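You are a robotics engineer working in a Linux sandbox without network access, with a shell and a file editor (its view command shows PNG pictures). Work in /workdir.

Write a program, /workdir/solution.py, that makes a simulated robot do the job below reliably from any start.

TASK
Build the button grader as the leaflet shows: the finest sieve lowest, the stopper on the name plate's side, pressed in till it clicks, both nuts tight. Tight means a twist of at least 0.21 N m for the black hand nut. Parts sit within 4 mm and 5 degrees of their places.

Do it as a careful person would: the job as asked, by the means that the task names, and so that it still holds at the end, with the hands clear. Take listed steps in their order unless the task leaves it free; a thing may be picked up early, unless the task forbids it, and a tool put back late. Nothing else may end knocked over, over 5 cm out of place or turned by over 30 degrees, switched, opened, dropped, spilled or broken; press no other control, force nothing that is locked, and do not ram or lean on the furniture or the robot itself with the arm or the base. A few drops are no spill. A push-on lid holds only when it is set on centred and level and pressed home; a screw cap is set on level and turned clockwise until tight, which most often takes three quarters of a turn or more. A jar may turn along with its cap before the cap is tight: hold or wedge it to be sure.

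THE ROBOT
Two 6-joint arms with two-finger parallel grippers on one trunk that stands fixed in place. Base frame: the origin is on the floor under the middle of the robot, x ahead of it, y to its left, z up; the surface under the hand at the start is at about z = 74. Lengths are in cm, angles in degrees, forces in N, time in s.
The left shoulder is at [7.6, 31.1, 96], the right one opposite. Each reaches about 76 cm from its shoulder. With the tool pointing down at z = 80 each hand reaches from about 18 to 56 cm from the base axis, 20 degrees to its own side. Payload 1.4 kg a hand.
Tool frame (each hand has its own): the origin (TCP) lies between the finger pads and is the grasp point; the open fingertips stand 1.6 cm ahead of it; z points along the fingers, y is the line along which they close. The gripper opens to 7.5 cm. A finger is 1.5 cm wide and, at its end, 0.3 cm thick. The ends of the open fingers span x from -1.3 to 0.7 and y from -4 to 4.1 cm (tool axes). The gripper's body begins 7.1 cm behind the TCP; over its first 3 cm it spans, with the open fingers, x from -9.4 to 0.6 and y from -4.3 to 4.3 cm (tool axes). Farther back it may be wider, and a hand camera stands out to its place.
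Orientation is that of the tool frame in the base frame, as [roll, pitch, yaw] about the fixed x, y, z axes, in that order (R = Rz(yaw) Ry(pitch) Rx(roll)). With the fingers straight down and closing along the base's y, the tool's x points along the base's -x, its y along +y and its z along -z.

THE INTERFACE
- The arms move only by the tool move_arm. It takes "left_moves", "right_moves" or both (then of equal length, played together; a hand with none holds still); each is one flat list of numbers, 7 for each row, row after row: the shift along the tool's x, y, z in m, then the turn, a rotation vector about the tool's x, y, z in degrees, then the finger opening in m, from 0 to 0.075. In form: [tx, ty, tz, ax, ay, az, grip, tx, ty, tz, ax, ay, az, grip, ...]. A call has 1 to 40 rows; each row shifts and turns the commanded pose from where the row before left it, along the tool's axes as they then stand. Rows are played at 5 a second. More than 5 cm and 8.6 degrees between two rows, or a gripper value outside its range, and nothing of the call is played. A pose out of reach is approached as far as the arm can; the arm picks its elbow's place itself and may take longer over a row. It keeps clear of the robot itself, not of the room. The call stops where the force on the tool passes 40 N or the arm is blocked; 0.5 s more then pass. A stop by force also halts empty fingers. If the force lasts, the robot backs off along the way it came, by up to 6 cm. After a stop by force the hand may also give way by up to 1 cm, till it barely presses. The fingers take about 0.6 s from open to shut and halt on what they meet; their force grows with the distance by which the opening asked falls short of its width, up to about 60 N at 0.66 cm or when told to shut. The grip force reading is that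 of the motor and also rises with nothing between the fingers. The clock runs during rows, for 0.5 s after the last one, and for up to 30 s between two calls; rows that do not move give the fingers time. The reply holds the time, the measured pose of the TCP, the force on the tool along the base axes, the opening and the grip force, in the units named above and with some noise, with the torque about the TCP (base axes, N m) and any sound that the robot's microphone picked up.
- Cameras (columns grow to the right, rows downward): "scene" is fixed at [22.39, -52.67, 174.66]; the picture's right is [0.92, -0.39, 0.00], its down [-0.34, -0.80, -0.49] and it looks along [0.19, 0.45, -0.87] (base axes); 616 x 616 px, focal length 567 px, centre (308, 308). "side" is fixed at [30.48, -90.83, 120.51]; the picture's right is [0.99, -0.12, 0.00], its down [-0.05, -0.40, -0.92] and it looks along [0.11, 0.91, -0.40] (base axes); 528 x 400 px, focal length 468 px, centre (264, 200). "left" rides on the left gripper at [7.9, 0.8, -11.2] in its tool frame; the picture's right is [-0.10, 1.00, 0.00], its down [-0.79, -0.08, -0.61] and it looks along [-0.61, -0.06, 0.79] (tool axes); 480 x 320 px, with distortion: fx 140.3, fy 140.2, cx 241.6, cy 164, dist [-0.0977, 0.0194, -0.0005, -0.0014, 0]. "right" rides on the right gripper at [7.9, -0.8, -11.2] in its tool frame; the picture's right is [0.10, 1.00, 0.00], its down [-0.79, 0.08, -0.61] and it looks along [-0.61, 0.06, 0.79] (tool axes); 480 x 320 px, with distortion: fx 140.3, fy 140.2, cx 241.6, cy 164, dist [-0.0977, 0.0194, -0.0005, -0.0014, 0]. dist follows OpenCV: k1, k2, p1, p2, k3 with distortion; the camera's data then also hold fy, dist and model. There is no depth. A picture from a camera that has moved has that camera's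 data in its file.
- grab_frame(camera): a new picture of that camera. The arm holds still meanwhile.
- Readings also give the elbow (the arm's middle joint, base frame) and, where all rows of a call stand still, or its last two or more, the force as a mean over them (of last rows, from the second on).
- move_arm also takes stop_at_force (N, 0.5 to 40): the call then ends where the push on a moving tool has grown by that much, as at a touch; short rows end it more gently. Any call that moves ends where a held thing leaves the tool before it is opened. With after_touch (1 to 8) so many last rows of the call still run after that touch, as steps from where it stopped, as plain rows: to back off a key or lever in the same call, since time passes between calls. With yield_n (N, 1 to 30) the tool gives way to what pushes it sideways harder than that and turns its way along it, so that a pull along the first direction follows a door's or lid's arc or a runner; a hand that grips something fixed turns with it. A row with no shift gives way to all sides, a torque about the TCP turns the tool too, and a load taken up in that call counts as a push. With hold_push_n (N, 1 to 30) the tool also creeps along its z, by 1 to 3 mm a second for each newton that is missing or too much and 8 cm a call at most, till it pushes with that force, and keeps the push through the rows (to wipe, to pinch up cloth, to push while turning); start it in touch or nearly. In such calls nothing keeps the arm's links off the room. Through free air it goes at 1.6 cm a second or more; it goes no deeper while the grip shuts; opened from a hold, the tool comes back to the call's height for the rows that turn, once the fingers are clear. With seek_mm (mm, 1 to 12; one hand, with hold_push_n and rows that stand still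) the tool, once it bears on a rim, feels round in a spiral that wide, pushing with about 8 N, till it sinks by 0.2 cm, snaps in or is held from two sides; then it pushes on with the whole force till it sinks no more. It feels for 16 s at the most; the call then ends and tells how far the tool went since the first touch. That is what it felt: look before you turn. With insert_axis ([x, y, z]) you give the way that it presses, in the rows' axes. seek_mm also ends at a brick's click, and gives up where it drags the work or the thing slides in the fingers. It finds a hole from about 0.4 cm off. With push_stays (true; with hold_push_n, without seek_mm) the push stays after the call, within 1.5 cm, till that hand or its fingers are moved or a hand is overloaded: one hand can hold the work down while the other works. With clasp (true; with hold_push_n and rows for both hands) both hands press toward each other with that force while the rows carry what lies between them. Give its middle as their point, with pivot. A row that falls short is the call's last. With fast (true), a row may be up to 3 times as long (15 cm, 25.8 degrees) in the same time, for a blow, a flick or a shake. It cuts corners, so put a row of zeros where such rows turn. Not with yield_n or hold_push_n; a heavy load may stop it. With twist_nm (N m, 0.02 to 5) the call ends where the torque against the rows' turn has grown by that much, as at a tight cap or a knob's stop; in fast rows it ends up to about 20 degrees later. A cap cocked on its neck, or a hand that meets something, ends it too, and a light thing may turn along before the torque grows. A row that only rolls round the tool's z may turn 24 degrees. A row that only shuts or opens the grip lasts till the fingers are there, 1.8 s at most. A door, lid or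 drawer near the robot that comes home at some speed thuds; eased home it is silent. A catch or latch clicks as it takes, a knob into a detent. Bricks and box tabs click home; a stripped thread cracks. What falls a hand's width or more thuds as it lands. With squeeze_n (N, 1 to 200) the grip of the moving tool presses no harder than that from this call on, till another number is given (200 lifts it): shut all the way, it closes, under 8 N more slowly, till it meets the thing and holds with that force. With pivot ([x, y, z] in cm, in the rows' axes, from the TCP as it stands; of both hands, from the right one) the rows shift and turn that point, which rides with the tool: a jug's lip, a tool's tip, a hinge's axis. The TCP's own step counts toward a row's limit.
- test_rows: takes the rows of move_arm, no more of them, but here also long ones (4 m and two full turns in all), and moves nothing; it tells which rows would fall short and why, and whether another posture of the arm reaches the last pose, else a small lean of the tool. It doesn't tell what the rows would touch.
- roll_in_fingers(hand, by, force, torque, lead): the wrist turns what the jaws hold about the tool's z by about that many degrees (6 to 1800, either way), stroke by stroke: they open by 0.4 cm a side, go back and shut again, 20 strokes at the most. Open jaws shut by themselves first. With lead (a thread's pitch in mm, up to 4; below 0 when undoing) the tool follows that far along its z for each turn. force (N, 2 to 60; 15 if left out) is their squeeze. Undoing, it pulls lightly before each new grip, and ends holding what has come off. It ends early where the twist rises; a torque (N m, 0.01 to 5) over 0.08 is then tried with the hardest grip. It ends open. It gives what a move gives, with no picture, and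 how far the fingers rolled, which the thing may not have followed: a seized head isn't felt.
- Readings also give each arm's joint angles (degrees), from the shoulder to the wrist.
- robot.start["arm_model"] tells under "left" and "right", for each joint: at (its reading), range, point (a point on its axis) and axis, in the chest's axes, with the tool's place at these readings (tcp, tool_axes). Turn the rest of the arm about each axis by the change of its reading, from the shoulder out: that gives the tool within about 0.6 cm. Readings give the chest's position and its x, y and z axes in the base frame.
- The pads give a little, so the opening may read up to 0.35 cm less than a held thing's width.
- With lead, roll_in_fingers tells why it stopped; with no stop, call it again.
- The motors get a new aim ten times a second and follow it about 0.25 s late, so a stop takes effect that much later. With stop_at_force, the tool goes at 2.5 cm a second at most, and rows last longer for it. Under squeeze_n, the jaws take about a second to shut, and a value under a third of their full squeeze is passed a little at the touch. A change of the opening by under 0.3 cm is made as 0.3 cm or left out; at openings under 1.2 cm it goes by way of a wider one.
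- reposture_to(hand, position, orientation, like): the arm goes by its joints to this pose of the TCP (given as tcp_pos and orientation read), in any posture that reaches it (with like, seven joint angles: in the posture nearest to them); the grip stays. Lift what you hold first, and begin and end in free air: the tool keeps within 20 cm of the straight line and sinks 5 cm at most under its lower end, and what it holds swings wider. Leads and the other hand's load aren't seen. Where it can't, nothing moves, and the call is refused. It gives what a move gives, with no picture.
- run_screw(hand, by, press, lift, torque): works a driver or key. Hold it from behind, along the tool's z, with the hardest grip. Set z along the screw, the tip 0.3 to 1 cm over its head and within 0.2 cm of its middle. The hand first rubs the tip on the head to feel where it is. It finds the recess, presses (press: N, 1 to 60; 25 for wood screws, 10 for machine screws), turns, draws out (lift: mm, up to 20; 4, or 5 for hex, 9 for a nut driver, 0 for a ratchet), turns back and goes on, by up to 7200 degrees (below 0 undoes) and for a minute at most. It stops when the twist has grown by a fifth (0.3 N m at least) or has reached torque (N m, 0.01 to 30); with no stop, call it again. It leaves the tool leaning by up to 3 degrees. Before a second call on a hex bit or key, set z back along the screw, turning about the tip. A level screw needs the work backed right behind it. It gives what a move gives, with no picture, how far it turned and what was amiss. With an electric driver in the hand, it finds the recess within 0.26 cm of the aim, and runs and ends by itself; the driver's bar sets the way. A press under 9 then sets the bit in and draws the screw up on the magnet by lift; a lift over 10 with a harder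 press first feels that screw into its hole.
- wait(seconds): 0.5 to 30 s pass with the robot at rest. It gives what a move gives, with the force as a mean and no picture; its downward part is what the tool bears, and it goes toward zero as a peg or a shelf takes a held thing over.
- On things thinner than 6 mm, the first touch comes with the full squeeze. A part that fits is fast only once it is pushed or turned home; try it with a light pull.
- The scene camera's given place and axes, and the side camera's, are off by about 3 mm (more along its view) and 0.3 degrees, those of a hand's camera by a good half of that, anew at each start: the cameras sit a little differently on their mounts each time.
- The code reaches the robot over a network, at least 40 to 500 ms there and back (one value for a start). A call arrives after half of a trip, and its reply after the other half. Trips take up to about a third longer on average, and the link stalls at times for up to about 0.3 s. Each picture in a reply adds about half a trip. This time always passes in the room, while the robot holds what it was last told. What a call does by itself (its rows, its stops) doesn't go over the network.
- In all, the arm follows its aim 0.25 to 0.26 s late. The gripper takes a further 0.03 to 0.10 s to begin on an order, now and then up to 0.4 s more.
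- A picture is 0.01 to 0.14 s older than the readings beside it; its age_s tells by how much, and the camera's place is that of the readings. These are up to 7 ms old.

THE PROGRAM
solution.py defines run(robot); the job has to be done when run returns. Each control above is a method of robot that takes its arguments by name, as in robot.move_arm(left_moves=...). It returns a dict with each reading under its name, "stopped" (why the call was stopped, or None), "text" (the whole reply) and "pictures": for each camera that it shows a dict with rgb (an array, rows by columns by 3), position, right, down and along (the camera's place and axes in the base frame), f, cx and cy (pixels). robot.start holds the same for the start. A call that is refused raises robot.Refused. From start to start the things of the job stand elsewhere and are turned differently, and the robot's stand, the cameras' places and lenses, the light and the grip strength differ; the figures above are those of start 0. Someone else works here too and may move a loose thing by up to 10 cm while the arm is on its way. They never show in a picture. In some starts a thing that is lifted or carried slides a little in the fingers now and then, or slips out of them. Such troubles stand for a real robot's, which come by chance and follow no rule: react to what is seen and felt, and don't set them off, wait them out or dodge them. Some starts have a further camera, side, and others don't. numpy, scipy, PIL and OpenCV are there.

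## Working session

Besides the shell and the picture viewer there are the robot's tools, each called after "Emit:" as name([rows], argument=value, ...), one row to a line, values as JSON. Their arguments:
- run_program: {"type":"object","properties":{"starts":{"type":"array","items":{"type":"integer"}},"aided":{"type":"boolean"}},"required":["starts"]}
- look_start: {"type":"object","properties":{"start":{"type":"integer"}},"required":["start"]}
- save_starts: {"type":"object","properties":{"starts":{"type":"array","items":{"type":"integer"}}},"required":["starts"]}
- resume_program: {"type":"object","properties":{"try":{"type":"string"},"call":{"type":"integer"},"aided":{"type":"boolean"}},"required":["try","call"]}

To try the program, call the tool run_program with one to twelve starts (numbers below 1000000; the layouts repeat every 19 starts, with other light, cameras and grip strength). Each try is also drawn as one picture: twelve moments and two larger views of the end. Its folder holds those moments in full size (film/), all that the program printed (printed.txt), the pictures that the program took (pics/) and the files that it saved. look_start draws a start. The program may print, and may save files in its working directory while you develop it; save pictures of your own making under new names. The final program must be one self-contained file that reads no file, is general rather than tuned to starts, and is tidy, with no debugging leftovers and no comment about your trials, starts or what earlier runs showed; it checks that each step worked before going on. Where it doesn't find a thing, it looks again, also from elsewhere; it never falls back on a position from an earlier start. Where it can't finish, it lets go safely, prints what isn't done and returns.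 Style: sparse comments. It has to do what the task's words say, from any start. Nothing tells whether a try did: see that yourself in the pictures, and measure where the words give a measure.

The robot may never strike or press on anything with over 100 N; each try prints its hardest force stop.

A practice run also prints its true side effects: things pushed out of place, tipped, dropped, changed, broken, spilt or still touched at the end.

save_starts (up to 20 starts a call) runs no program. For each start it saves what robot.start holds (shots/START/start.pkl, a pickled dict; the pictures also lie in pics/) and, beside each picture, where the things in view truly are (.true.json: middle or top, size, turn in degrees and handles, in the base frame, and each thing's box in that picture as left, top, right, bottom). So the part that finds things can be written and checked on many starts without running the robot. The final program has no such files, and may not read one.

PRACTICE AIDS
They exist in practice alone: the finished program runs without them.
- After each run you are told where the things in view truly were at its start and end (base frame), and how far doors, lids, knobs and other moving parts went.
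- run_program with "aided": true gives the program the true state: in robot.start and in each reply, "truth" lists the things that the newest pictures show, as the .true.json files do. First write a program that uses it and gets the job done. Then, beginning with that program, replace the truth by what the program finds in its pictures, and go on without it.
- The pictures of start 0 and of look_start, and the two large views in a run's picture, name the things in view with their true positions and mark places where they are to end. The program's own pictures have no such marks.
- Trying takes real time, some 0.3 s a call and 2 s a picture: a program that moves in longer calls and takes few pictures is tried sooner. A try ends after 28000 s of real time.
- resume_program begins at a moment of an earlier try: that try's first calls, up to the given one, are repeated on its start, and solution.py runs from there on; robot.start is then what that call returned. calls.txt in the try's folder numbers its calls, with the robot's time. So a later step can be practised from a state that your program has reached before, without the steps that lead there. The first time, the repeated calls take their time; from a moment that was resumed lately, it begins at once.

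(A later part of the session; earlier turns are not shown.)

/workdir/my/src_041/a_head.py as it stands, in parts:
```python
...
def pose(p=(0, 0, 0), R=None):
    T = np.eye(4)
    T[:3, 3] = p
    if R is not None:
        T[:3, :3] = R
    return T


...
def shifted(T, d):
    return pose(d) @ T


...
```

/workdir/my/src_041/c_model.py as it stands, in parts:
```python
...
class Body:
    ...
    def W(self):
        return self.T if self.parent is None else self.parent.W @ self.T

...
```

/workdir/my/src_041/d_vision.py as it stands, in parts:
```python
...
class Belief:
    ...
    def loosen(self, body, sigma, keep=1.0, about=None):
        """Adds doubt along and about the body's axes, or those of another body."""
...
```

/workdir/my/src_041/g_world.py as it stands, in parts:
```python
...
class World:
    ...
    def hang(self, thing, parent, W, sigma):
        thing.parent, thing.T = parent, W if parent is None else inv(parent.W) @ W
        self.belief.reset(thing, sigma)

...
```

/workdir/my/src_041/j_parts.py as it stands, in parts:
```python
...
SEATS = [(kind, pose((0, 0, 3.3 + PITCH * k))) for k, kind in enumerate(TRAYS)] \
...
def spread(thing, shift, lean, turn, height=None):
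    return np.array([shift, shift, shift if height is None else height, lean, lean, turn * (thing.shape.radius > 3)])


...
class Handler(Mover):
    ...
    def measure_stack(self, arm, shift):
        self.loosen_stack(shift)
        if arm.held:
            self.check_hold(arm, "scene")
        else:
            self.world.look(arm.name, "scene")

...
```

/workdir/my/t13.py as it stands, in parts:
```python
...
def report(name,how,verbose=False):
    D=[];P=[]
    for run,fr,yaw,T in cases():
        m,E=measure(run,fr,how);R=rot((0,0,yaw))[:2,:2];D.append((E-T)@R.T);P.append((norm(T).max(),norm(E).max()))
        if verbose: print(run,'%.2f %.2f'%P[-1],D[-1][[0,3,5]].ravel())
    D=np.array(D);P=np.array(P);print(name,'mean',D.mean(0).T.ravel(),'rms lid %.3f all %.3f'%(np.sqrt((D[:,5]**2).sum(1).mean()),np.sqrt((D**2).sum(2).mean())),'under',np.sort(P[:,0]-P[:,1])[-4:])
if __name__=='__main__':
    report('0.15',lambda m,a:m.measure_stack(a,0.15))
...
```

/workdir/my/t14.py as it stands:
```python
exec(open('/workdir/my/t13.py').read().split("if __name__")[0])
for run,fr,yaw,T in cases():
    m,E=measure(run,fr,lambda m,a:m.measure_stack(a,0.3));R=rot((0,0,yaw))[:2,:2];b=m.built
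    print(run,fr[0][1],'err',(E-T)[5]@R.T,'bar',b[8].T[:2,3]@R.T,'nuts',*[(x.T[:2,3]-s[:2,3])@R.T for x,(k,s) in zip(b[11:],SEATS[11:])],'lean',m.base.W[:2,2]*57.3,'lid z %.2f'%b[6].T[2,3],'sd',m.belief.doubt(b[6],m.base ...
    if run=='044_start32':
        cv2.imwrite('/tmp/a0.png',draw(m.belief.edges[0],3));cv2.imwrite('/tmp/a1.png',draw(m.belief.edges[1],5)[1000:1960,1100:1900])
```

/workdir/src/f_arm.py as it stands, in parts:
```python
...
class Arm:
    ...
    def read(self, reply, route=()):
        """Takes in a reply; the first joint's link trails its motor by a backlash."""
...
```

```bash
cd /workdir && cat src/h_plan.py src/i_moves.py src/k_base.py
```

```text
# ---------------------------------------------------------------- planning

TRUNK = [(np.eye(4), (0, SHELF_EDGE, 43, 1.2, 79.3, SHELF_TOP + 0.8))] + [(pose((0, y, 0)), (6, 0, 0, 6.5, 85, 104)) for y in (30, -30)]
# Width of the place where a thing is held, and the opening that goes round it.
WIDTHS = dict({kind: (0.8, 2.8) for kind in TRAYS}, lid=(2.1, 4.2), bar=(2.2, 4.2), buffer=(2.15, 4.0),
              nut=(2.9, 4.8), stopper=(2.95, 4.8))
Grasp = collections.namedtuple("Grasp", "T family opening width cost skew", defaults=[0])


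def hold(x, y, tip, heading, tilt):
    """The tool pose whose pads meet the upright line at (x, y) and reach down to the height tip."""
    across = -0.3 + 0.016 * tilt
    drop = ((0.7 if tilt > 0 else -1.3) - across) * np.sin(np.radians(tilt))
    return tool_poses((x, y, tip + drop, heading, tilt, 0)) @ pose((-across, 0, -1.6))


def askew(T, angle):
    return pose(T[:3, 3], rot(angle * UP) @ T[:3, :3]) if angle else T


def over(T, height):
    """Tool poses drawn up: straight, or along the fingers where these lean away from the camera."""
    T = T.copy()
    T[..., :3, 3] += height * np.where(T[..., 2:3, 0] > 0.1, T[..., :3, 2] / T[..., 2:3, 2], UP)
    return T


@functools.lru_cache(None)
def grasps(kind):
    """Ways to hold a thing; those of one family differ only by a turn that leaves the thing the same."""
    found, (width, opening) = [], WIDTHS[kind]
    for tilt in range(-30, 56, 5):
        cost = (max(abs(tilt - 12) - 8, 0) / 14) ** 2
        if kind in TRAYS:
            for way, s, quarter in itertools.product((1, -1), (-3, -1.5, 0, 1.5), range(4)):
                T = flat(0, 0, 0, 90 * quarter) @ hold(s, 5.29 * way, max(1.25, 0.07 * tilt - 1.9), 0, tilt)
                found.append(Grasp(T, (tilt, way, s), opening, width, cost + 0.1 * s * s))
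        elif kind == "lid":
            for way, s in itertools.product((0, 180), (-1.5, 0, 1.5)):
                found.append(Grasp(flat(0, 0, 0, way) @ hold(s, 0, 1.7, 0, tilt), (tilt, way, s), opening, width, cost + 0.1 * s * s))
            found += [Grasp(hold(0, 0, 1.7, way, tilt), (tilt, way), 7.5, 5.9, cost + 1) for way in (90, -90)]
        elif kind == "bar":
            for way, s in itertools.product((0, 180), (-4, -2, 0, 2)):
                found.append(Grasp(flat(0, 0, 0, way) @ hold(s, 0, 0.15, 0, tilt), (tilt, s), opening, width, cost + 0.08 * s * s))
        else:
            tip = dict(buffer=0.15, nut=0.4, stopper=1.05)[kind]
            found += [Grasp(hold(0, 0, tip, heading, tilt), tilt, opening, width, cost) for heading in range(0, 360, 10)]
    return found


def load_points(kind, in_hand):
    shape = SHAPES[kind]
    return apply(in_hand, shape.points[shape.rank < 80 / len(shape.points)])


def shortfall(value, need, want):
    return np.where(value < need, np.inf, np.clip((want - value) / (want - need), 0, 1) ** 2)


def slack(q):
    return np.minimum(q - LOWEST, HIGHEST - q).min(-1)


class Planner:
    """Judges the poses of one arm among the things that stand round it."""

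    def __init__(self, world, arm, things=None, neighbour=True, push=0):
        self.world, self.arm, self.push = world, arm, push
        things = [thing for thing in world.things if thing.parent is not arm.hand] if things is None else things
        blocks = TRUNK + [(thing.W, block) for thing in things for block in BLOCKS[thing.kind]]
        if neighbour:
            other = world.other(arm)
            centres, radii = other.balls(other.linkage.q, other.width)
            chosen = (radii > 3) | (np.arange(len(radii)) % 3 == 0)
            blocks += [(pose(c), (0, 0, 0, r + 0.7, -r - 0.5, r + 0.5)) for c, r in zip(centres[chosen], radii[chosen])]
        self.frames = np.float32([inv(W @ pose((b[0], 0, (b[4] + b[5]) / 2))) for W, b in blocks])
        self.sizes = np.float32([(b[1], b[2], (b[5] - b[4]) / 2, b[3]) for _, b in blocks])

    def distances(self, P, chosen=slice(None)):
        frames, sizes = self.frames[chosen], self.sizes[chosen]
        local = (np.float32(P) @ frames[:, :3, :3].reshape(-1, 3).T).reshape(len(P), -1, 3) + frames[:, :3, 3]
        x, y, z = np.moveaxis(np.abs(local) - sizes[:, :3], -1, 0)
        side = np.hypot(np.maximum(x, 0), np.maximum(y, 0)) + np.minimum(np.maximum(x, y), 0) - sizes[:, 3]
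        return np.hypot(np.maximum(side, 0), np.maximum(z, 0)) + np.minimum(np.maximum(side, z), 0)

    def room(self, q, width, load=None, berth=0.0):
        """For each posture the least distance to things, to the table, and to what stands tall behind the work."""
        centres, radii = self.arm.balls(q, width, load)
        radii[:len(ARM_BALLS)] += berth
        near = self.distances(centres[:, ::7].reshape(-1, 3)).min(0) < 11
        near[0] = True
        gaps = self.distances(centres.reshape(-1, 3), near).min(1).reshape(len(q), -1) - radii
        floor = (centres[..., 2] - radii - TABLE)
        tall = np.maximum(lookup(self.world.tall, centres) - radii, floor - 28) if self.world.tall is not None else floor + 9
        return gaps.min(1), floor, tall.min(1)

    def pose_costs(self, width, *stages):
        """How awkward each of several short moves is; a stage holds one pose of each."""
        T = np.stack(stages, 1)
        cost = np.full(len(T), np.inf)
        usable = np.flatnonzero(slack(self.arm.rough_angles(T)).min(1) > -6)
        q = self.arm.angles(T[usable])
        cost[usable] = 6 * shortfall(slack(q).min(1), 0, 14) + np.square(q[:, 0, 4:] / (55, 100)).sum(1)
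        if self.push:
            cost[usable] += np.maximum(self.arm.give(q[:, 0], self.push) - 10, 0) ** 2 / 4
        eye, tip = T.mean(1)[:, :3] @ self.arm.camera.T[:, 3], T[:, 0, :3, 3]
        sight = eye[:, 0] + (tip - eye)[:, 0] * np.maximum(eye[:, 2] - SHELF_TOP, 0) / np.maximum((eye - tip)[:, 2], 0.1)
        cost += 6 * shortfall(np.where(tip[:, 2] < SHELF_TOP, sight, 99), SHELF_EDGE, SHELF_EDGE + 2)
        for failed in self.arm.failed:
            cost += 8 * np.exp(-norm((coordinates(T[:, 0]) - failed) / (4, 4, 4, 25, 15, 99)) ** 2)
        q, usable = q[np.isfinite(cost[usable])], np.flatnonzero(np.isfinite(cost))
        for k in range(0, len(usable), 60):
            gap, floor, tall = self.room(q[k:k + 60].reshape(-1, 6), width)
            awkward = 8 * shortfall(gap, 0.15, 1.3) + 8 * shortfall(floor[:, :len(ARM_BALLS) + 7].min(1), 0.3, 1.5) + 20 * shortfall(tall, -9, 2)
            cost[usable[k:k + 60]] += awkward.reshape(-1, len(stages)).max(1)
        return cost

    def path(self, goal, width, load=None):
        """Places to pass on a clear way to the goal; they are kept, since the way in is often the way out."""
        for effort in range(4):
            places = self.search(goal, width, load, effort)
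            if len(places):
                self.arm.trail = np.array([self.arm.place, *places])[::-1]
                return places
        raise NoWay(f"no clear way for the {self.arm.name} hand")

    def search(self, goal, width, load, effort):
        """The shortest way through a random graph whose legs are checked when they are first wanted."""
        start, scale = self.arm.place, np.array([1, 1, 1, 5, 3, 2])

        def cost_of(places, need):
            q = self.arm.angles(tool_poses(places))
            gap, floor, tall = self.room(q, width, load, 1.0 - effort / 3)
            gap = np.minimum(gap, floor.min(1))
            return 6 * shortfall(gap, need, 3.0) + shortfall(slack(q), spare, 6) + 30 * shortfall(tall, -9, 3), gap

        ends = np.array([start, goal])
        spare = min(0, slack(self.arm.linkage.q) - 1, max(slack(self.arm.angles(tool_poses(goal))) - 1, -3.5))
        need = np.minimum(cost_of(ends, -9)[1] - 0.15, 1.0)
        random = np.random.default_rng(effort)
        share = random.uniform(-0.1, 1.1, (260, 1)) + random.normal(0, 0.2, (260, 6))
        nodes = start + share * (goal - start) + random.normal((0, 0, 4, 0, 0, 0), (8, 8, 5, 15, 6, 0), (260, 6))
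        near = [end + (-back * np.cos(np.radians(end[3] * turn)), -back * np.sin(np.radians(end[3] * turn)), up, 0, 0, 0)
                for end in ends for up in (0, 3, 7, 13) for back, turn in ((0, 0), (6, 0), (13, 0), (6, 1), (13, 1))]
        close = np.repeat(ends, 150 * effort, 0)
        close += random.normal((0, 0, 2, 0, 0, 0), (5, 5, 3, 12, 8, 0), close.shape) * random.uniform(0.3, 2, (len(close), 1))
        nodes = np.vstack([near, random.permutation(np.vstack([nodes, close]))])
        if load is not None and effort < 2:
            nodes[:, 4:] = (start + goal)[4:] / 2
        trail = self.arm.trail[:99 * (effort > 0)]
        nodes = np.vstack([goal, start, trail, nodes[cost_of(nodes, 1.2 - 0.2 * effort)[0] < 3 + 3 * effort][:150 + 70 * effort]])
        lengths = norm((nodes[:, None] - nodes) / scale)
        costs, checked = lengths + 5, np.zeros(lengths.shape, bool)
        legs = [(k + 1, k + 2) for k in range(len(trail))]
        for attempt in range(1200):
            for a, b in legs:
                places = np.linspace(nodes[a], nodes[b], int(lengths[a, b] / 1.2) + 3)
                least = np.min([0.3 * norm(places[:, :3] - end[:3]) + own for end, own in zip(ends, need)], 0)
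                costs[a, b] = costs[b, a] = costs[a, b] + 1.2 * cost_of(places, np.minimum(least, 1.0 - 0.2 * effort))[0].sum()
                checked[a, b] = checked[b, a] = True
            total, previous = dijkstra(costs * np.where(checked, 1, 1.15 + attempt / 150), indices=0, return_predecessors=True)
            if np.isinf(total[1]):
                break
            way = [1]
            while way[-1]:
                way.append(previous[way[-1]])
            legs = [leg for leg in zip(way, way[1:]) if not checked[leg]]
            if not legs:
                return nodes[way[1:]]
        return []

    def grasp_costs(self, kind, W, rise, skews=(0,)):
        """For each family of grasps its best member on a thing at W, with the cost; a skewed grip turns the thing."""
        options, best = [grasp._replace(skew=skew, opening=min(grasp.opening + abs(skew) / 20, 7.5))
                         for grasp in grasps(kind) for skew in skews], {}
        for opening in {grasp.opening for grasp in options}:
            some = [grasp for grasp in options if grasp.opening == opening]
            T = W @ np.array([askew(grasp.T, grasp.skew) for grasp in some])
            for grasp, cost in zip(some, self.pose_costs(opening, T, over(T, rise))):
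                cost += grasp.cost + (grasp.skew / 12) ** 2
                if cost < best.get(grasp.family, (np.inf,))[0]:
                    best[grasp.family] = (cost, grasp)
        return best

    def stroke_costs(self, W, rise):
        """For each tilt the grasp from which a nut at W turns clockwise best, with the cost and the angle."""
        options, best = grasps("nut"), {}
        T = W @ np.array([grasp.T for grasp in options])
        costs = self.pose_costs(options[0].opening, T, raised(T, rise)).reshape(-1, 36)
        for steps in range(3, 12):
            worst = np.max([np.roll(costs, k, 1) for k in range(steps + 1)], 0).ravel()
            for grasp, cost in zip(options, worst + 10 * shortfall(steps, 2, 12)):
                if cost + grasp.cost < best.get(grasp.family, (np.inf,))[0]:
                    best[grasp.family] = (cost + grasp.cost, grasp, 10 * steps)
        return best

    def clear(self, kind, W):
        """Whether a thing at W would stand free on the table."""
        P = apply(W, SHAPES[kind].points[SHAPES[kind].points[:, 2] < 3.1][::3])
        return self.distances(P).min() > 2.2 and lookup(self.world.table, P).min() > 2


# ---------------------------------------------------------------- moving

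# Places of the left hand from which it surveys the table; the right hand's are mirrored.
SURVEY = ((24, 30, 101, 0, 6), (31, 11, 103, -35, 12), (40, 17, 103, -80, 22), (52, 27, 102, -5, 36),
          (40, 40, 101, 75, 16), (33, 50, 99, 15, 8))
REST = (24, 42, 100, 5, 8)
# What errors in x, y, z and about them count for.
EVEN = (1, 1, 0.7, 0.08, 0.08, 0.1)


def mirrored(arm, place):
    return np.r_[place, 0] * (1, arm.side, 1, arm.side, 1, 1)


class Mover:
    def __init__(self, robot):
        self.robot, self.world = robot, World(robot)
        self.arms, self.belief = self.world.arms, self.world.belief

    def play(self, arm, route, free=True, force=(0, 0, 0), **options):
        """Plays a route of joint angles; free says that the hand touches nothing. Returns why it stopped, if it did."""
        before, rows = arm.linkage.q, np.array(arm.rows(route, force), float)
        for some in np.split(rows, range(40, len(rows), 40)):
            moves = {arm.name + "_moves": (some / (100, 100, 100, 1, 1, 1, 100)).ravel().tolist()}
            reply = self.world.listen(self.robot.move_arm(**moves, **options))
            for row in some:
                arm.command = arm.command @ twist(row[:6])
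            stopped, touched = reply["stopped"], "leant on" in reply["text"]
            if stopped or touched:
                break
        arm.read(reply, route)
        self.world.other(arm).read(reply)
        if stopped:
            arm.command, arm.adrift = read_pose(reply, arm.name), True
        if stopped or touched:
            arm.forget()
        elif free and len(route):
            arm.learn(before)
        if touched:
            raise Trouble("an arm touched something")
        if stopped and not ("twist_nm" in options and "torque" in stopped):
            raise Trouble(f"a move was stopped: {stopped}")
        return stopped

    def grip(self, arm, opening, squeeze=200):
        arm.grip = opening
        self.world.views.clear()
        self.play(arm, [], squeeze_n=squeeze)
        width = opening
        for _ in range(3):
            if abs(arm.width - width) < 0.1:
                break
            width = arm.width
            self.play(arm, [])

    def reach(self, arm, T, within=0.15, weights=EVEN):
        """Goes straight to a pose near by and corrects till the tool is there."""
        if arm.trim(T, weights)[1] > 0.8:
            self.slide(arm, T, 0.4)
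        for _ in range(5):
            q, error = arm.trim(T, weights)
            if error < within or np.allclose(q, arm.linkage.q):
                break
            if error > 2.5:
                raise Trouble(f"the {arm.name} hand is held back")
            self.play(arm, [q])

    def travel(self, arm, T, opening=None):
        load = None if arm.held is None else load_points(arm.held.kind, arm.held.T)
        width = arm.width if opening is None else max(arm.width, opening)
        places = Planner(self.world, arm).path(coordinates(T), width, load)
        arm.grip = arm.grip if opening is None else opening
        self.play(arm, arm.route(places, 1.0 if load is None else 0.7))

    def slide(self, arm, T, pace=0.4, free=True):
        self.play(arm, arm.route([coordinates(T)], pace), free)

    def rest(self, arm):
        if norm(arm.place - mirrored(arm, REST)) > 6:
            self.travel(arm, tool_poses(mirrored(arm, REST)))
        if arm.adrift:
            self.anchor(arm)

    def anchor(self, arm):
        """A stop leaves the commanded pose only roughly known; this sets it to where the arm stands."""
        name, now = arm.name, self.world.listen(self.robot.wait(seconds=0.5))
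        place, angles, joints = (list(now[f"{name}_{key}"]) for key in ("tcp_pos", "orientation", "joint angles"))
        with contextlib.suppress(self.robot.Refused):
            arm.read(self.world.listen(self.robot.reposture_to(hand=name, position=place, orientation=angles, like=joints)))
            arm.command, arm.adrift = read_pose(now, name), False
            arm.forget()

    def survey(self):
        world = self.world
        large = [kind for kind in KIT if SHAPES[kind].radius > 3 and kind != "bar"]
        world.look("scene")
        world.search(large, 1)
        for arm in self.arms.values():
            clear = arm.place + (-2, 0, max(0, 101 - arm.place[2]), 0, 0, 0)
            self.play(arm, arm.route([clear, mirrored(arm, SURVEY[0])]))
        for arm in self.arms.values():
            for place in SURVEY:
                self.play(arm, arm.route([mirrored(arm, place)]))
                world.look(arm.name)
                if len(world.things) < 3:
                    world.search(large, 1)
            self.play(arm, arm.route([mirrored(arm, REST)]))
        world.look("scene")
        world.search(KIT, 13)
        for thing in world.all("base") + world.all("lid"):
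            world.turn_round(thing, world.recall(13))
        world.map_table()


# ---------------------------------------------------------------- drawing the base near

GYRATION, DRAG = 10.0, 6.0
PULLS = np.array([(s, length * np.cos(a), length * np.sin(a)) for s in (1, -1) for length in (4, 8)
                  for a in np.radians(np.arange(0, 360, 30))])
# Heading off the line toward the other rod, and tilt, of a hand that takes a rod low down.
ROD_GRASPS = np.array(list(itertools.product(range(-66, 67, 22), (63, 72))), float)
ROD_HEIGHT = 8.5


def flats(B):
    """Poses on the table from an array of x, y and yaw."""
    return tool_poses(np.stack(np.broadcast_arrays(B[..., 0], B[..., 1], TABLE, B[..., 2], 0, 0), -1)) * (-1, 1, -1, 1)


def dragged(B, pulls, steps=4):
    """The places that a base slides through while one of its rods is pulled."""
    way = [B]
    for _ in range(steps):
        turn = np.radians(way[-1][..., 2])
        lever = ROD_X * pulls[..., :1] * np.stack([-np.sin(turn), np.cos(turn)], -1)
        step = pulls[..., 1:] / steps
        spin = (lever * step).sum(-1, keepdims=True) / (GYRATION ** 2 + ROD_X ** 2)
        way.append(way[-1] + np.concatenate([step - spin * lever, np.degrees(spin)], -1))
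    return np.stack(np.broadcast_arrays(*way), -2)


def rod_grasps(B, end):
    """Tool poses that hold the rod at one end of a base."""
    B, end = B[..., None, :], np.asarray(end)[..., None]
    turn = np.radians(B[..., 2])
    return tool_poses(np.stack(np.broadcast_arrays(
        B[..., 0] + end * ROD_X * np.cos(turn), B[..., 1] + end * ROD_X * np.sin(turn), TABLE + ROD_HEIGHT,
        B[..., 2] + 90 + 90 * end + ROD_GRASPS[:, 0], ROD_GRASPS[:, 1], 0), -1))


def intrusion(B, P):
    """How deep the deepest of the points lies inside each base's outline."""
    W = flats(B)
    local = np.einsum("...ni,...ij->...nj", P[:, :2] - W[..., None, :2, 3], W[..., :2, :2])
    return (SHAPES["base"].high[:2] - np.abs(local)).min(-1).max(-1)


class Hauler(Handler):
    def top_cost(self, B):
        """How awkward the bar and the nuts would be with the base at each place."""
        W, arms = flats(B), self.arms.values()
        options = [grasp for grasp in grasps("bar") if grasp.family[0] in (10, 20, 30, 40) and grasp.family[1] in (-2, 0)]
        T = raised(W, ROD_SHOULDER + 4.2)[:, None] @ np.array([grasp.T for grasp in options])
        q = np.array([arm.rough_angles(T) for arm in arms])
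        bar = 6 * shortfall(slack(q), 0, 14) + np.square(q[..., 4:] / (55, 100)).sum(-1) + [grasp.cost for grasp in options]
        cost = np.minimum(bar.min((0, 2)), 12) + 0.06 * np.abs(B[:, 1] - np.median([thing.W[1, 3] for thing in self.loose]))
        for end in (1, -1):
            rod = W[:, :2, 3] + end * ROD_X * W[:, :2, 0]
            away = np.min([norm(rod - arm.origin[:2, 3]) for arm in arms], 0)
            cost += np.clip(away - 43, 0, 4) ** 2 / 8 + np.maximum(away - 47, 0) + np.maximum(33 - away, 0)
        return cost + sum(self.shadow_cost(W, thing) for thing in self.loose if thing.kind not in TRAYS)

    def shadow_cost(self, W, thing):
        """How much the base would be in the way of an arm that reaches low for a far part."""
        berths = [np.zeros(len(W))]
        for arm in self.arms.values():
            line = (thing.W - arm.origin)[:2, 3]
            posts = np.array([W[:, :2, 3] + end * ROD_X * W[:, :2, 0] for end in (1, 0, -1)]) - arm.origin[:2, 3]
            apart = norm(posts - np.clip(posts @ line / (line @ line), 0, 1)[..., None] * line) - [[0], [6.5], [0]]
            berths.append(apart.min(0) + np.maximum(58 - norm(line), 0) - np.maximum(norm(line) - 68, 0) * 3)
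        return 2 * np.clip((8.5 - np.max(berths, 0)) / 3, 0, 2) ** 2

    def plan_pulls(self, banned):
        """A beam search for the pulls that bring the base well within reach; returns them with the places passed."""
        start = np.array([*self.base.W[:2, 3], yaw_of(self.base.W)])
        outline = np.array([(x, y, 0, 1) for x in (-11.5, -4, 4, 11.5) for y in (-7, 0, 7)]).T
        parts = [apply(thing.W, thing.shape.points[thing.shape.rank < 20 / len(thing.shape.rank)]) for thing in self.loose]
        B, effort, hits, pulls = start[None], np.zeros(1), np.zeros((1, len(parts)), bool), np.zeros((1, 0), int)
        best = (self.top_cost(B)[0] - 1, pulls[0])
        for level in range(6):
            before, pull = np.divmod(np.arange(len(B) * len(PULLS)), len(PULLS))
            way = dragged(B[before], PULLS[pull])[:, ::2]
            margin = lookup(self.world.table, np.swapaxes(flats(way) @ outline, -1, -2)).min(-1)
            T = rod_grasps(way[:, ::2], PULLS[pull, :1])
            ease = np.max([slack(arm.rough_angles(T)).min(1) for arm in self.arms.values()], (0, 2))
            keep = (margin[:, 1:].min(1) >= np.minimum(margin[:, 0], 3)) & (ease > 4) & ~(np.isin(pull, banned) & (level == 0))
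            if not keep.any():
                break
            before, pull, way = before[keep], pull[keep], way[keep]
            hits = hits[before] | np.array([intrusion(way[:, 1:], P).max(1) > -1.5 for P in parts]).T
            B, pulls = way[:, -1], np.c_[pulls[before], pull]
            effort = effort[before] + 0.3 + 0.03 * norm(PULLS[pull, 1:]) + shortfall(ease[keep], 3, 12)
            total = self.top_cost(B) + effort + 0.8 * hits.sum(1)
            order = np.argsort(total)
            order = order[np.sort(np.unique((B[order] / (2.5, 2.5, 12)).round(), axis=0, return_index=True)[1])[:30]]
            if total[order[0]] < best[0]:
                best = (total[order[0]], pulls[order[0]])
            B, effort, hits, pulls = B[order], effort[order], hits[order], pulls[order]
        places = [start]
        for pull in best[1]:
            places += list(dragged(places[-1], PULLS[pull])[1:])
        return best[1], np.array(places)

    def stand_ins(self, B):
        base = Body(flats(B), kind="base")
        return [base] + [Body(thing.T, base, thing.kind) for thing in self.built]

    def pull(self, pull, way):
        """Takes a rod low down and draws it; returns False where no hand can."""
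        ends = rod_grasps(way[[0, -1]], pull[0])
        back = ends[0].copy()
        back[:, :2, 3] -= 4.5 * unit(back[:, :2, 2])
        costs = {arm: Planner(self.world, arm, neighbour=False).pose_costs(3.4, ends[0], back)
                 + Planner(self.world, arm, self.loose, False).pose_costs(3.4, ends[1]) for arm in self.arms.values()}
        arm = min(costs, key=lambda arm: costs[arm].min())
        k, base = costs[arm].argmin(), self.base
        if np.isinf(costs[arm][k]):
            return False
        grasp, ready = inv(base.W) @ ends[0][k], inv(base.W) @ back[k]
        self.rest(self.world.other(arm))
        self.travel(arm, base.W @ ready, 3.4)
        if not seen(self.sight(arm, base, spread(base, 0.05, 0, 0.2, 0))):
            self.lose(base, "is not where it was")
        self.reach(arm, base.W @ ready, 0.3)
        self.reach(arm, base.W @ grasp, 0.2)
        self.grip(arm, 0, 35)
        if abs(arm.width - 1.35) > 0.4:
            raise Trouble("the rod was not gripped")
        lead = arm.lead.copy()
        for B in way[1:]:
            arm.unsettle(2)
            self.play(arm, arm.route([coordinates(flats(B) @ grasp)], 0.25), force=DRAG * unit(np.r_[pull[1:], 0]))
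            W = arm.hand.W @ inv(grasp)
            rod = apply(W, (pull[0] * ROD_X, 0, ROD_HEIGHT))[:2] - apply(base.W, (pull[0] * ROD_X, 0, 0))[:2]
            now = dragged(np.array([*base.W[:2, 3], yaw_of(base.W)]), np.r_[pull[0], rod])[-1]
            self.world.hang(base, None, flats(now), spread(base, 0.4, 0.15, 3, 0.02))
            self.loosen_stack(0.05)
            self.world.look(arm.name, "scene")
        arm.lead = lead
        self.play(arm, [arm.linkage.q] * 3, False)
        self.grip(arm, 3.4)
        self.slide(arm, shifted(arm.hand.W, np.r_[-4.5 * unit(arm.hand.W[:2, 2]), 0]))
        if not seen(self.sight(arm, base, spread(base, 0.2, 0.05, 1, 0), "scene")):
            self.lose(base, "did not follow the pull")
        return True

    def shut_in(self, thing, later):
        """Whether a part that is easily picked now would be hard to pick beside the moved base."""
        if norm((thing.W - later[0].W)[:2, 3]) > 28:
            return False
        then = cheapest(self.options(thing.kind, thing.W, later + [other for other in self.loose if other is not thing]))
        return then > 8 and then > cheapest(self.pick_options(thing)) + 4

    def set_aside(self, thing, way):
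        picks, later = self.pick_options(thing), self.stand_ins(way[-1])
        seat = next(seat for kind, seat in SEATS[len(self.built):] if kind == thing.kind)
        places = self.seat_options(thing.kind, later[0].W @ seat, later) if thing.kind == "bar" else {}
        _, move, W = self.best_detour(thing, picks, places, later, [Body(flats(B), kind="base") for B in way]) \
            if picks else (0, None, None)
        if move:
            self.pick(thing, move)
            self.set_down(move.arm, W)
        return move is not None

    def draw_near(self):
        """Walks the base, rod by rod, to where the hands can work on its top; parts in the way are set aside first."""
        banned, moved = [], []
        for _ in range(30):
            pulls, way = self.plan_pulls(banned)
            if not len(pulls):
                return
            near = [thing for thing in self.loose if intrusion(way[1:5], apply(thing.W, thing.shape.points)).max() > -1.2]
            hidden = (thing for thing in self.loose if thing not in moved and self.shut_in(thing, self.stand_ins(way[-1])))
            thing = near[0] if near else next(hidden, None)
            moved.append(thing)
            if not (thing and self.set_aside(thing, way)):
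                banned = [] if not near and self.pull(PULLS[pulls[0]], way[:5]) else banned + [pulls[0]]
```

```bash
cd /workdir && export OMP_NUM_THREADS=1 OPENBLAS_NUM_THREADS=1 && nproc && cat my/off.py | head -80 && time python3 my/t14.py
```

```text
1
import pickle,time,sys,glob,json
for f in sorted(glob.glob('/workdir/src/*.py')): exec(compile(open(f).read(),f,'exec'))
np.set_printoptions(precision=2,suppress=True,linewidth=170)
NAME={'grader base':'base','white catch pan':'white','wooden lid':'lid','cross bar':'bar','rubber buffer':'buffer','orange stopper':'stopper','black hand nut':'nut'}
def true_things(truths):
    o={}
    for truth in truths:
      for t in truth:
        k=NAME.get(t['name'],t['name'].split()[0])
        if k in SHAPES and 'box' not in t['name']: o[(k,tuple(t['centre']))]=Body(flat(*t['centre'][:2],TABLE,t['yaw']),None,k)
    return list(o.values())
def draw(e,k=2):
    im=cv2.resize(e.view.rgb[:,:,::-1].astype(np.uint8),None,fx=k,fy=k,interpolation=cv2.INTER_CUBIC)
    if len(e.owner):
      W=np.array([b.W for b in e.bodies])[e.owner];uv=e.view.project(np.einsum('nij,nj->ni',W[:,:3,:3],e.local)+W[:,:3,3])
      for u,h in zip(uv,e.match):
        cv2.circle(im,tuple(int(round(((x+.5)*k-.5)*16)) for x in u),12,(0,255,0) if h>.5 else (0,255,255) if h>.15 else (0,0,255),-1,cv2.LINE_AA,4)
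    return im
def load(k,run='007'): return pickle.load(open('/workdir/runs/%s_start%d/log.pkl'%(run,k),'rb'))
def truth_builder(k):
    class Rb: start=pickle.load(open('/workdir/shots/%d/start.pkl'%k,'rb'))
    m=Builder(Rb);w=m.world;tr=[json.load(open(f)) for f in glob.glob('/workdir/shots/%d/pics/*.true.json'%k)]
    w.things=true_things([t if isinstance(t,list) else t['things'] for t in tr])
    for b in w.things: w.belief.reset(b,FLAT)
    m.base=w.all('base')[0]
    return m
def load_state(path):
    class U(pickle.Unpickler):
        def persistent_load(s,p): return SHAPES[p[1]] if p[0]=='shape' else globals()[p[1]]
    m=object.__new__(Builder);n,d=U(open(path,'rb')).load();m.__dict__.update(d)
    for a in m.arms.values(): a.__dict__.setdefault("failed",[]);a.__dict__.setdefault("trail",np.zeros((0,6)));a.__dict__.setdefault("adrift",False)
    return m
def xy(T): return np.r_[T[:2,3],yaw_of(T)].round(1)
from PIL import Image
def picture(run,call,cam):
    calls=[int(l.split()[0]) for l in open('/workdir/runs/%s/calls.txt'%run) if 'grab_frame' in l]
    files=sorted((f for f in glob.glob('/workdir/runs/%s/pics/*.png'%run) if '/000_' not in f),key=lambda f:int(f.split('/')[-1].split('_')[0]))
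    f=files[calls.index(call)][:-4];assert f.endswith(cam),f
    p=json.load(open(f+'.json'));p['rgb']=np.array(Image.open(f+'.png').convert('RGB'));return p
def put_arm(m,run,call,cam,width=None):
    """sets the arm to where it stood for that picture"""
    a=m.arms[cam];C=pose((7.9,0.8*a.side,-11.2),np.eye(3))
    st=pickle.load(open('/workdir/shots/0/start.pkl','rb'));C=inv(read_pose(st,cam))@camera_pose(st['pictures'][cam])
    T=camera_pose(picture(run,call,cam))@inv(C)
    a.read({cam+'_tcp_pos':T[:3,3],cam+'_orientation':Rotation.from_matrix(T[:3,:3]).as_euler('xyz',degrees=True),cam+'_gripper_width':width or a.width,cam+'_torque':[0,0,0]})
def fake_look(m,run,call,cam,width=None):
    if cam in m.arms: put_arm(m,run,call,cam,width)
    class R:
        def grab_frame(camera): return {'pictures':{cam:picture(run,call,cam)}}
    m.world.robot=R
    return m.world.look(cam)
def frames_of(run):
    calls=[int(l.split()[0]) for l in open('/workdir/runs/%s/calls.txt'%run) if 'grab_frame' in l]
    files=sorted((f for f in glob.glob('/workdir/runs/%s/pics/*.png'%run) if '/000_' not in f),key=lambda f:int(f.split('/')[-1].split('_')[0]))
    return [(c,f.split('_')[-1][:-4]) for c,f in zip(calls,files)]
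041_start19 left err [0.18 0.06] bar [-0.05 -0.03] nuts [0.1  0.05] [ 0.1  -0.01] lean [-0.08 -0.03] lid z 18.33 sd [0.02 0.02]
041_start21 left err [ 0.08 -0.1 ] bar [0.01 0.07] nuts [ 0.02 -0.03] [ 0.04 -0.01] lean [-0.07  0.05] lid z 18.32 sd [0.02 0.03]
041_start22 left err [0.13 0.06] bar [-0.07 -0.09] nuts [ 0.07 -0.01] [0.1  0.02] lean [-0.07 -0.05] lid z 18.32 sd [0.02 0.02]
041_start24 left err [ 0.15 -0.05] bar [ 0.07 -0.04] nuts [ 0.08 -0.04] [0.07 0.01] lean [-0.01 -0.02] lid z 18.33 sd [0.03 0.03]
041_start27 left err [ 0.06 -0.05] bar [-0.02  0.09] nuts [ 0.04 -0.02] [0.05 0.01] lean [-0.05  0.01] lid z 18.31 sd [0.02 0.02]
041_start28 left err [ 0.06 -0.05] bar [-0.09 -0.06] nuts [ 0.05 -0.02] [ 0.06 -0.  ] lean [-0.01 -0.02] lid z 18.28 sd [0.02 0.02]
041_start29 left err [0.05 0.02] bar [-0.01 -0.02] nuts [ 0.05 -0.01] [ 0.04 -0.  ] lean [-0.06  0.02] lid z 18.34 sd [0.02 0.03]
041_start31 right err [-0.04  0.01] bar [ 0.04 -0.13] nuts [-0.09 -0.11] [-0.1  -0.02] lean [0.12 0.07] lid z 18.36 sd [0.03 0.03]
041_start32 left err [-0.05 -0.04] bar [0.11 0.03] nuts [ 0.01 -0.03] [ 0.06 -0.  ] lean [-0.07  0.02] lid z 18.32 sd [0.02 0.03]
041_start36 left err [0.12 0.06] bar [ 0.08 -0.05] nuts [ 0.08 -0.02] [ 0.11 -0.05] lean [-0.14  0.05] lid z 18.35 sd [0.02 0.02]
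041_start37 right err [0.16 0.04] bar [ 0.06 -0.12] nuts [ 0.18 -0.03] [ 0.1  -0.03] lean [0.01 0.04] lid z 18.31 sd [0.03 0.03]
044_start21 left err [0.08 0.01] bar [0.03 0.03] nuts [-0.02  0.03] [0.02 0.03] lean [-0.07  0.01] lid z 18.32 sd [0.02 0.03]
044_start25 left err [ 0.01 -0.06] bar [-0.01  0.1 ] nuts [ 0.   -0.01] [ 0.04 -0.06] lean [-0.09  0.02] lid z 18.34 sd [0.02 0.02]
044_start27 left err [-0.04  0.05] bar [-0.07 -0.1 ] nuts [-0.   -0.01] [0.01 0.03] lean [-0.01 -0.  ] lid z 18.31 sd [0.02 0.03]
044_start32 left err [ 0.22 -0.11] bar [ 0.06 -0.08] nuts [ 0.06 -0.03] [0.1 0. ] lean [-0.09  0.01] lid z 18.32 sd [0.02 0.03]
real	0m28.264s
user	0m27.800s
sys	0m0.648s
```

```bash
cd /workdir && cat my/dev.py my/dev2.py my/r1.py; sed -n 305,313p src/j_parts.py
```

```text
# ---- dev hooks
import pickle, time, traceback, os
np.set_printoptions(precision=2,suppress=True,linewidth=200)
LOG=open('log.txt','a',buffering=1);T0=time.time();CALLS=[0]
def say(*a): print('%4.0f #%d'%(time.time()-T0,CALLS[0]),*a,file=LOG)
def draw(e,k=2):
    im=cv2.resize(e.view.rgb[:,:,::-1].astype(np.uint8),None,fx=k,fy=k,interpolation=cv2.INTER_CUBIC)
    if len(e.owner):
        W=np.array([b.W for b in e.bodies])[e.owner];uv=e.view.project(np.einsum('nij,nj->ni',W[:,:3,:3],e.local)+W[:,:3,3])
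        for u,h in zip(uv,e.match): cv2.circle(im,tuple(int(round(((x+.5)*k-.5)*16)) for x in u),10,(0,255,0) if h>.5 else (0,255,255) if h>.15 else (0,0,255),-1,cv2.LINE_AA,4)
    return im
NAME={'grader base':'base','white catch pan':'white','wooden lid':'lid','cross bar':'bar','rubber buffer':'buffer','orange stopper':'stopper','black hand nut':'nut'}
class Proxy:
    def __init__(s,r): s.r=r;s.start=r.start;s.Refused=r.Refused;s.truth=None
    def __getattr__(s,n):
        f=getattr(s.r,n)
        def g(**k):
            CALLS[0]+=1;o=f(**k)
            if o.get('truth'): s.truth=o['truth']
            if o.get('stopped'): say('STOPPED',o['stopped'])
            for l in o.get('text','').split('\n'):
                if n!='grab_frame' and not l.startswith(('clock','left_','right_','chest','left joints','right joints')): say('TEXT',l)
            return o
        return g
_look=World.look
def look(s,*n,**k):
    r=_look(s,*n,**k)
    if s.things and s.table is not None:
        for name,e in zip(n,s.belief.edges): cv2.imwrite('o%04d_%s.jpg'%(CALLS[0],name),draw(e),[cv2.IMWRITE_JPEG_QUALITY,88])
    return r
World.look=look
def true_rel(m,kind,near=None):
    """true centre of a thing in the true base's frame, yaw against the base, tilt"""
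    tr=m.robot.truth or [];T=[t for t in tr if NAME.get(t['name'],t['name'].split()[0])==kind and 'box' not in t['name']]
    b=[t for t in tr if t['name']=='grader base']
    if b: m.tb=flat(*b[0]['centre'][:2],TABLE,b[0]['yaw'])
    if not T or not hasattr(m,'tb'): return None
    t=min(T,key=lambda t:norm(np.array(t['centre'])-near)) if near is not None else T[0]
    return apply(inv(m.tb),t['centre']),round(wrap(t['yaw']-yaw_of(m.tb)),1),t.get('tilt')
def save_state(m,name):
    r=m.robot;m.robot=m.world.robot=None;v=m.world.views;m.world.views=v[-2:];e=m.belief.edges;m.belief.edges=None
    ids={id(s):k for k,s in SHAPES.items()}
    class P(pickle.Pickler):
        def persistent_id(s,o):
            if id(o) in ids: return ('shape',ids[id(o)])
            if isinstance(o,type) and globals().get(o.__name__) is o and o.__module__==Body.__module__: return ('class',o.__name__)
        def reducer_override(s,o):
            if type(o).__module__==Body.__module__ and not isinstance(o,(type,tuple)) and hasattr(o,'__dict__'): return (object.__new__,(type(o),),o.__dict__)
            return NotImplemented
    try: P(open(name+'.pkl','wb')).dump((CALLS[0],m.__dict__))
    except Exception as x: say('save failed',x)
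    m.robot=m.world.robot=r;m.world.views=v;m.belief.edges=e;say('STATE',name)
def load_state(cls,robot,path):
    class U(pickle.Unpickler):
        def persistent_load(s,p): return SHAPES[p[1]] if p[0]=='shape' else globals()[p[1]]
    m=object.__new__(cls);CALLS[0],d=U(open(path,'rb')).load();m.__dict__.update(d);m.robot=m.world.robot=robot
    for a in m.arms.values(): a.__dict__.setdefault("trail",np.zeros((0,6)));a.__dict__.setdefault("adrift",False)
    return m
def wrapm(cls,name,before=None,after=None):
    f=getattr(cls,name)
    def g(s,*a,**k):
        if before: before(s,*a,**k)
        r=f(s,*a,**k)
        if after: after(s,r,*a,**k)
        return r
    setattr(cls,name,g)
def xy(T): return np.r_[T[:2,3],yaw_of(T)].round(1)
def tr(s,th):
    t=true_rel(s,th.kind,th.W[:3,3]+(0,0,th.shape.middle[2]))
    return '' if t is None else 'TRUE %s %s %s'%(t[0]-(0,0,th.shape.middle[2]),t[1],t[2])
def a_sight(s,r,arm,th,sigma,*c):
    rel=untwist(inv(s.base.W)@th.W) if th is not s.base else xy(th.W)
    say('  sight',th.kind,r.round(),'rel',rel,tr(s,th) if th is not s.base else xy(getattr(s,'tb',np.eye(4))),'hand' if arm.held is th else '', untwist(s.T0@th.T) if arm.held is th and hasattr(s,'T0') else '')
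    if th is s.base: true_rel(s,'base')
wrapm(Handler,'sight',None,a_sight)
def b_pick(s,th,m): s.T0=m.place.T;say('pick',th.kind,xy(th.W),m.arm.name,'%.1f'%m.cost,m.pick.family)
wrapm(Handler,'pick',b_pick)
wrapm(Handler,'set_down',lambda s,a,W:say('set_down',xy(W)))
wrapm(Handler,'enter',lambda s,a,W:say('enter'),lambda s,r,a,W:(say('entered'),save_state(s,'in%d'%len(s.built))))
wrapm(Handler,'let_go',lambda s,a,p:say('let_go'))
wrapm(Handler,'best_detour',None,lambda s,r,*a:say('detour',a[0].kind,'%.1f'%r[0]))
wrapm(Hauler,'plan_pulls',None,lambda s,r,b:say('pulls',PULLS[r[0]].round().tolist(),r[1][0],r[1][-1],s.top_cost(r[1][[0,-1]])))
wrapm(Hauler,'pull',None,lambda s,r,p,w:say('pulled',r,'wanted',w[-1],'got',xy(s.base.W)))
wrapm(Builder,'step',lambda s:(save_state(s,'step%d'%len(s.built)+('_%d'%s.setbacks if s.setbacks else '')),say('==',(SEATS+[('end',)])[len(s.built)][0])))
wrapm(Builder,'turn',None,lambda s,r,a,n,g,x,y,*p,**k:k.get('free') or say('  turn %.0f %.0f'%(x,y),a.torque,'lag',a.lag-a.lead[:,0],'h %.2f'%(n.W[2,3]-97.7)))
wrapm(Mover,'grip',None,lambda s,r,a,o,*k:o or say('  width',a.width))
wrapm(Handler,'check_hold',None,lambda s,r,arm,*a,**k:a_sight(s,r,arm,arm.held,0))
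wrapm(Handler,'wiggle',lambda s,*a:say('wiggle'))
wrapm(Handler,'nest',lambda s,a,W:say('nest'),lambda s,r,a,W:say('nested'))
def b_reach(s,*a,**k): s.c0=CALLS[0]
def a_reach(s,r,arm,T,*a,**k): say('    reach',CALLS[0]-s.c0,'err',(arm.hand.W-T)[:3,3],'lead',*arm.lead.T)
wrapm(Mover,'reach',b_reach,a_reach)
def show_stack(s):
    t={x['name'].split()[0]:x for x in (s.robot.truth or []) if 'box' not in x['name']}
    if 'grader' not in t: return
    b=t['grader'];W=flat(*b['centre'][:2],TABLE,b['yaw']);n=[{'lid':'wooden'}.get(x.kind,x.kind) for x in s.built if x.kind in TRAYS+('lid',)]
    say('  stack true',xy(W),*[apply(inv(W),t[k]['centre'])[:2].round(1) for k in n if k in t],'est',*[x.T[:2,3].round(1) for x in s.built[:7]])
wrapm(Hauler,'pull',None,lambda s,*a:show_stack(s))
wrapm(Handler,'centre',lambda s,*a:show_stack(s),lambda s,*a:show_stack(s))
wrapm(Handler,'centre',lambda s,*a:save_state(s,"cen%d"%CALLS[0]))
def all_true(s):
    s.robot.grab_frame(camera='scene')
    say('  truth',*['%s %s %s/%s;'%(t['name'].split()[-1] if 'sieve' not in t['name'] else t['name'].split()[0],np.round(t['centre'],1).tolist(),t['yaw'],t.get('tilt')) for t in (s.robot.truth or []) if 'box' not in t['name'] and (t.get('tilt') or 0)>4])
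_init=Trouble.__init__
def _t(s,*a): say('TROUBLE',*a);Exception.__init__(s,*a)
Trouble.__init__=_t
wrapm(Builder,'recover',lambda s:(save_state(s,'rec%d'%CALLS[0]),say('recover')))
wrapm(World,'search',None,lambda s,r,k,*c:say('search',[x for x in KIT if len(s.all(x))<KIT[x]]))
wrapm(World,'free_fit',None,lambda s,r,k,*a:say('free_fit',k,'%.1f'%r.score,xy(r.thing.W),'z %.1f lean %.0f'%(r.thing.W[2,3],lean_of(r.thing.W))))
wrapm(Builder,'true_up',lambda s:show_stack(s),lambda s,r:show_stack(s))
wrapm(Hauler,'set_aside',lambda s,t,w:say('set_aside',t.kind))
def run(robot):
    m=Builder(Proxy(robot))
    try:
        m.build();say('DONE');print('DONE')
    except Exception as why: say(traceback.format_exc());print(traceback.format_exc()[-150:]);m.give_up(why)
                if not wiggled:
                    self.wiggle(arm, raised(self.goal(thing.kind, seat), -0.15), 0.4, 2.5)
            self.slide(arm, raised(arm.hand.W, 1.4), 0.3)
        raise Trouble(f"the {thing.kind} would not go in")

    def enter(self, arm, seat):
        """Lines the held part up in free air and lowers it; where it lands on a rim, feels round and tries close by."""
        thing = arm.held
        blocked, entered = ENTRY[thing.kind]
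```

```bash
cd /workdir && export OMP_NUM_THREADS=1 OPENBLAS_NUM_THREADS=1 && cat > my/t15.py <<'EOF'
exec(open('/workdir/my/t13.py').read().split("if __name__")[0])
def tie_nuts(m,sig,lean):
    for nut,(k,seat) in zip(m.built[11:],SEATS[11:]):
        m.world.hang(nut,m.base,m.base.W@pose((*seat[:2,3],nut.T[2,3])),spread(nut,sig,0.1,0,0.05))
    m.belief.loosen(m.base,spread(m.base,0.05,lean,0.2,0))
def sub(m,a,k=1.0,scale=True):
    m.measure_stack(a,0.3)
    d=np.mean([nut.T[:2,3]-seat[:2,3] for nut,(_,seat) in zip(m.built[11:],SEATS[11:])],0)
    for x in m.stack: x.T=shifted(x.T,np.r_[-k*d*(x.T[2,3]/18.3 if scale else 1),0])
report('plain',lambda m,a:m.measure_stack(a,0.3))
report('sub scaled',sub)
report('sub flat',lambda m,a:sub(m,a,1,False))
report('tie',lambda m,a:(tie_nuts(m,0.005,0.2),m.measure_stack(a,0.3)))
report('tie 0',lambda m,a:(tie_nuts(m,0.005,0.0),m.measure_stack(a,0.3)))
report('tie 0.5',lambda m,a:(tie_nuts(m,0.005,0.5),m.measure_stack(a,0.3)),True)
EOF
time python3 my/t15.py
```

```text
plain mean [ 0.07  0.04  0.04  0.06  0.04  0.08 -0.06  0.01 -0.01 -0.01 -0.   -0.01] rms lid 0.126 all 0.113 under [0.13 0.13 0.15 0.24]
sub scaled mean [ 0.07  0.03  0.02  0.03  0.01  0.03 -0.06  0.02 -0.01 -0.    0.    0.  ] rms lid 0.084 all 0.090 under [0.07 0.09 0.1  0.17]
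sub flat mean [ 0.03 -0.   -0.01  0.01 -0.01  0.03 -0.05  0.03 -0.    0.    0.01  0.  ] rms lid 0.084 all 0.083 under [0.07 0.08 0.1  0.17]
tie mean [ 0.06  0.02  0.02  0.04  0.02  0.05 -0.07  0.02 -0.01 -0.01 -0.   -0.01] rms lid 0.103 all 0.095 under [0.09 0.1  0.11 0.22]
tie 0 mean [ 0.05  0.02  0.02  0.04  0.02  0.05 -0.08  0.02 -0.01 -0.01 -0.   -0.01] rms lid 0.102 all 0.094 under [0.09 0.1  0.11 0.21]
041_start19 0.22 0.20 [ 0.19 -0.13  0.01 -0.    0.12  0.04]
041_start21 0.41 0.31 [ 0.02 -0.16 -0.01 -0.09  0.06 -0.09]
041_start22 0.32 0.20 [ 0.19 -0.1   0.13  0.07  0.07  0.05]
041_start24 0.22 0.15 [ 0.07 -0.11  0.12  0.04  0.12 -0.06]
041_start27 0.14 0.12 [ 0.05 -0.13  0.08 -0.04  0.05 -0.06]
041_start28 0.30 0.25 [ 0.   -0.08 -0.02 -0.03  0.03 -0.05]
041_start29 0.22 0.20 [ 0.06 -0.06  0.03  0.04  0.06  0.  ]
041_start31 0.32 0.22 [ 0.07  0.1  -0.11 -0.05  0.    0.05]
041_start32 0.14 0.17 [ 0.03 -0.04 -0.    0.06 -0.09 -0.04]
041_start36 0.30 0.26 [ 0.12 -0.14  0.08  0.01  0.08  0.08]
041_start37 0.28 0.28 [-0.01 -0.08  0.14  0.01  0.08  0.06]
044_start21 0.22 0.17 [ 0.03 -0.   -0.04 -0.01  0.07  0.01]
044_start25 0.32 0.31 [ 0.05 -0.01  0.04 -0.07 -0.01 -0.05]
044_start27 0.14 0.17 [ 0.   -0.05  0.    0.04 -0.05  0.04]
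044_start32 0.41 0.19 [-0.02 -0.11  0.16 -0.07  0.18 -0.13]
tie 0.5 mean [ 0.06  0.02  0.02  0.04  0.02  0.05 -0.07  0.01 -0.01 -0.01 -0.   -0.01] rms lid 0.104 all 0.094 under [0.09 0.1  0.11 0.22]
real	2m22.595s
user	2m21.246s
sys	0m2.043s
```

```bash
cd /workdir && export OMP_NUM_THREADS=1 OPENBLAS_NUM_THREADS=1 && cat > my/t15.py <<'EOF'
exec(open('/workdir/my/t13.py').read().split("if __name__")[0])
def sub(m,a,sig=0.0,stack=0.15):
    for nut in m.built[11:]: m.belief.loosen(nut,spread(nut,sig,0,0,0))
    m.measure_stack(a,stack)
    d=np.mean([nut.T[:2,3] for nut in m.built[11:]],0)
    for x in m.stack: x.T=shifted(x.T,np.r_[-d,0])
report('0 .15',sub)
report('0.1 .15',lambda m,a:sub(m,a,0.1))
report('0.1 .3',lambda m,a:sub(m,a,0.1,0.3),True)
EOF
time python3 my/t15.py
```

```text
0 .15 mean [ 0.02 -0.01 -0.01  0.02 -0.    0.03 -0.04  0.02 -0.    0.01  0.01  0.  ] rms lid 0.083 all 0.079 under [0.07 0.08 0.1  0.17]
0.1 .15 mean [ 0.01 -0.01 -0.01  0.01 -0.01  0.03 -0.04  0.02 -0.    0.01  0.01  0.  ] rms lid 0.082 all 0.079 under [0.06 0.06 0.08 0.17]
041_start19 0.22 0.18 [ 0.11 -0.17 -0.05 -0.03  0.07  0.02]
041_start21 0.41 0.33 [ 0.   -0.14 -0.02 -0.07  0.04 -0.07]
041_start22 0.32 0.25 [ 0.14 -0.05  0.08  0.07  0.03  0.05]
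041_start24 0.22 0.20 [ 0.02 -0.09  0.06  0.06  0.07 -0.03]
041_start27 0.14 0.10 [ 0.02 -0.13  0.05 -0.03  0.01 -0.06]
041_start28 0.30 0.28 [-0.03 -0.07 -0.06 -0.02  0.   -0.04]
041_start29 0.22 0.17 [ 0.01 -0.06 -0.02  0.05  0.    0.02]
041_start31 0.32 0.28 [ 0.11  0.14 -0.06 -0.01  0.05  0.09]
041_start32 0.14 0.19 [-0.03  0.05 -0.01  0.08 -0.09 -0.03]
041_start36 0.30 0.32 [ 0.02 -0.09  0.    0.05  0.02  0.1 ]
041_start37 0.28 0.32 [-0.03 -0.05  0.08  0.02  0.03  0.08]
044_start21 0.22 0.16 [ 0.03  0.   -0.03 -0.02  0.07 -0.01]
044_start25 0.32 0.32 [ 0.05 -0.01  0.04 -0.07 -0.02 -0.04]
044_start27 0.14 0.16 [-0.   -0.06  0.    0.04 -0.04  0.03]
044_start32 0.41 0.25 [-0.07 -0.08  0.1  -0.06  0.13 -0.1 ]
0.1 .3 mean [ 0.02 -0.01 -0.01  0.01 -0.01  0.02 -0.05  0.02 -0.    0.    0.01  0.  ] rms lid 0.082 all 0.080 under [0.06 0.06 0.08 0.16]
real	0m56.865s
user	0m56.291s
sys	0m0.664s
```

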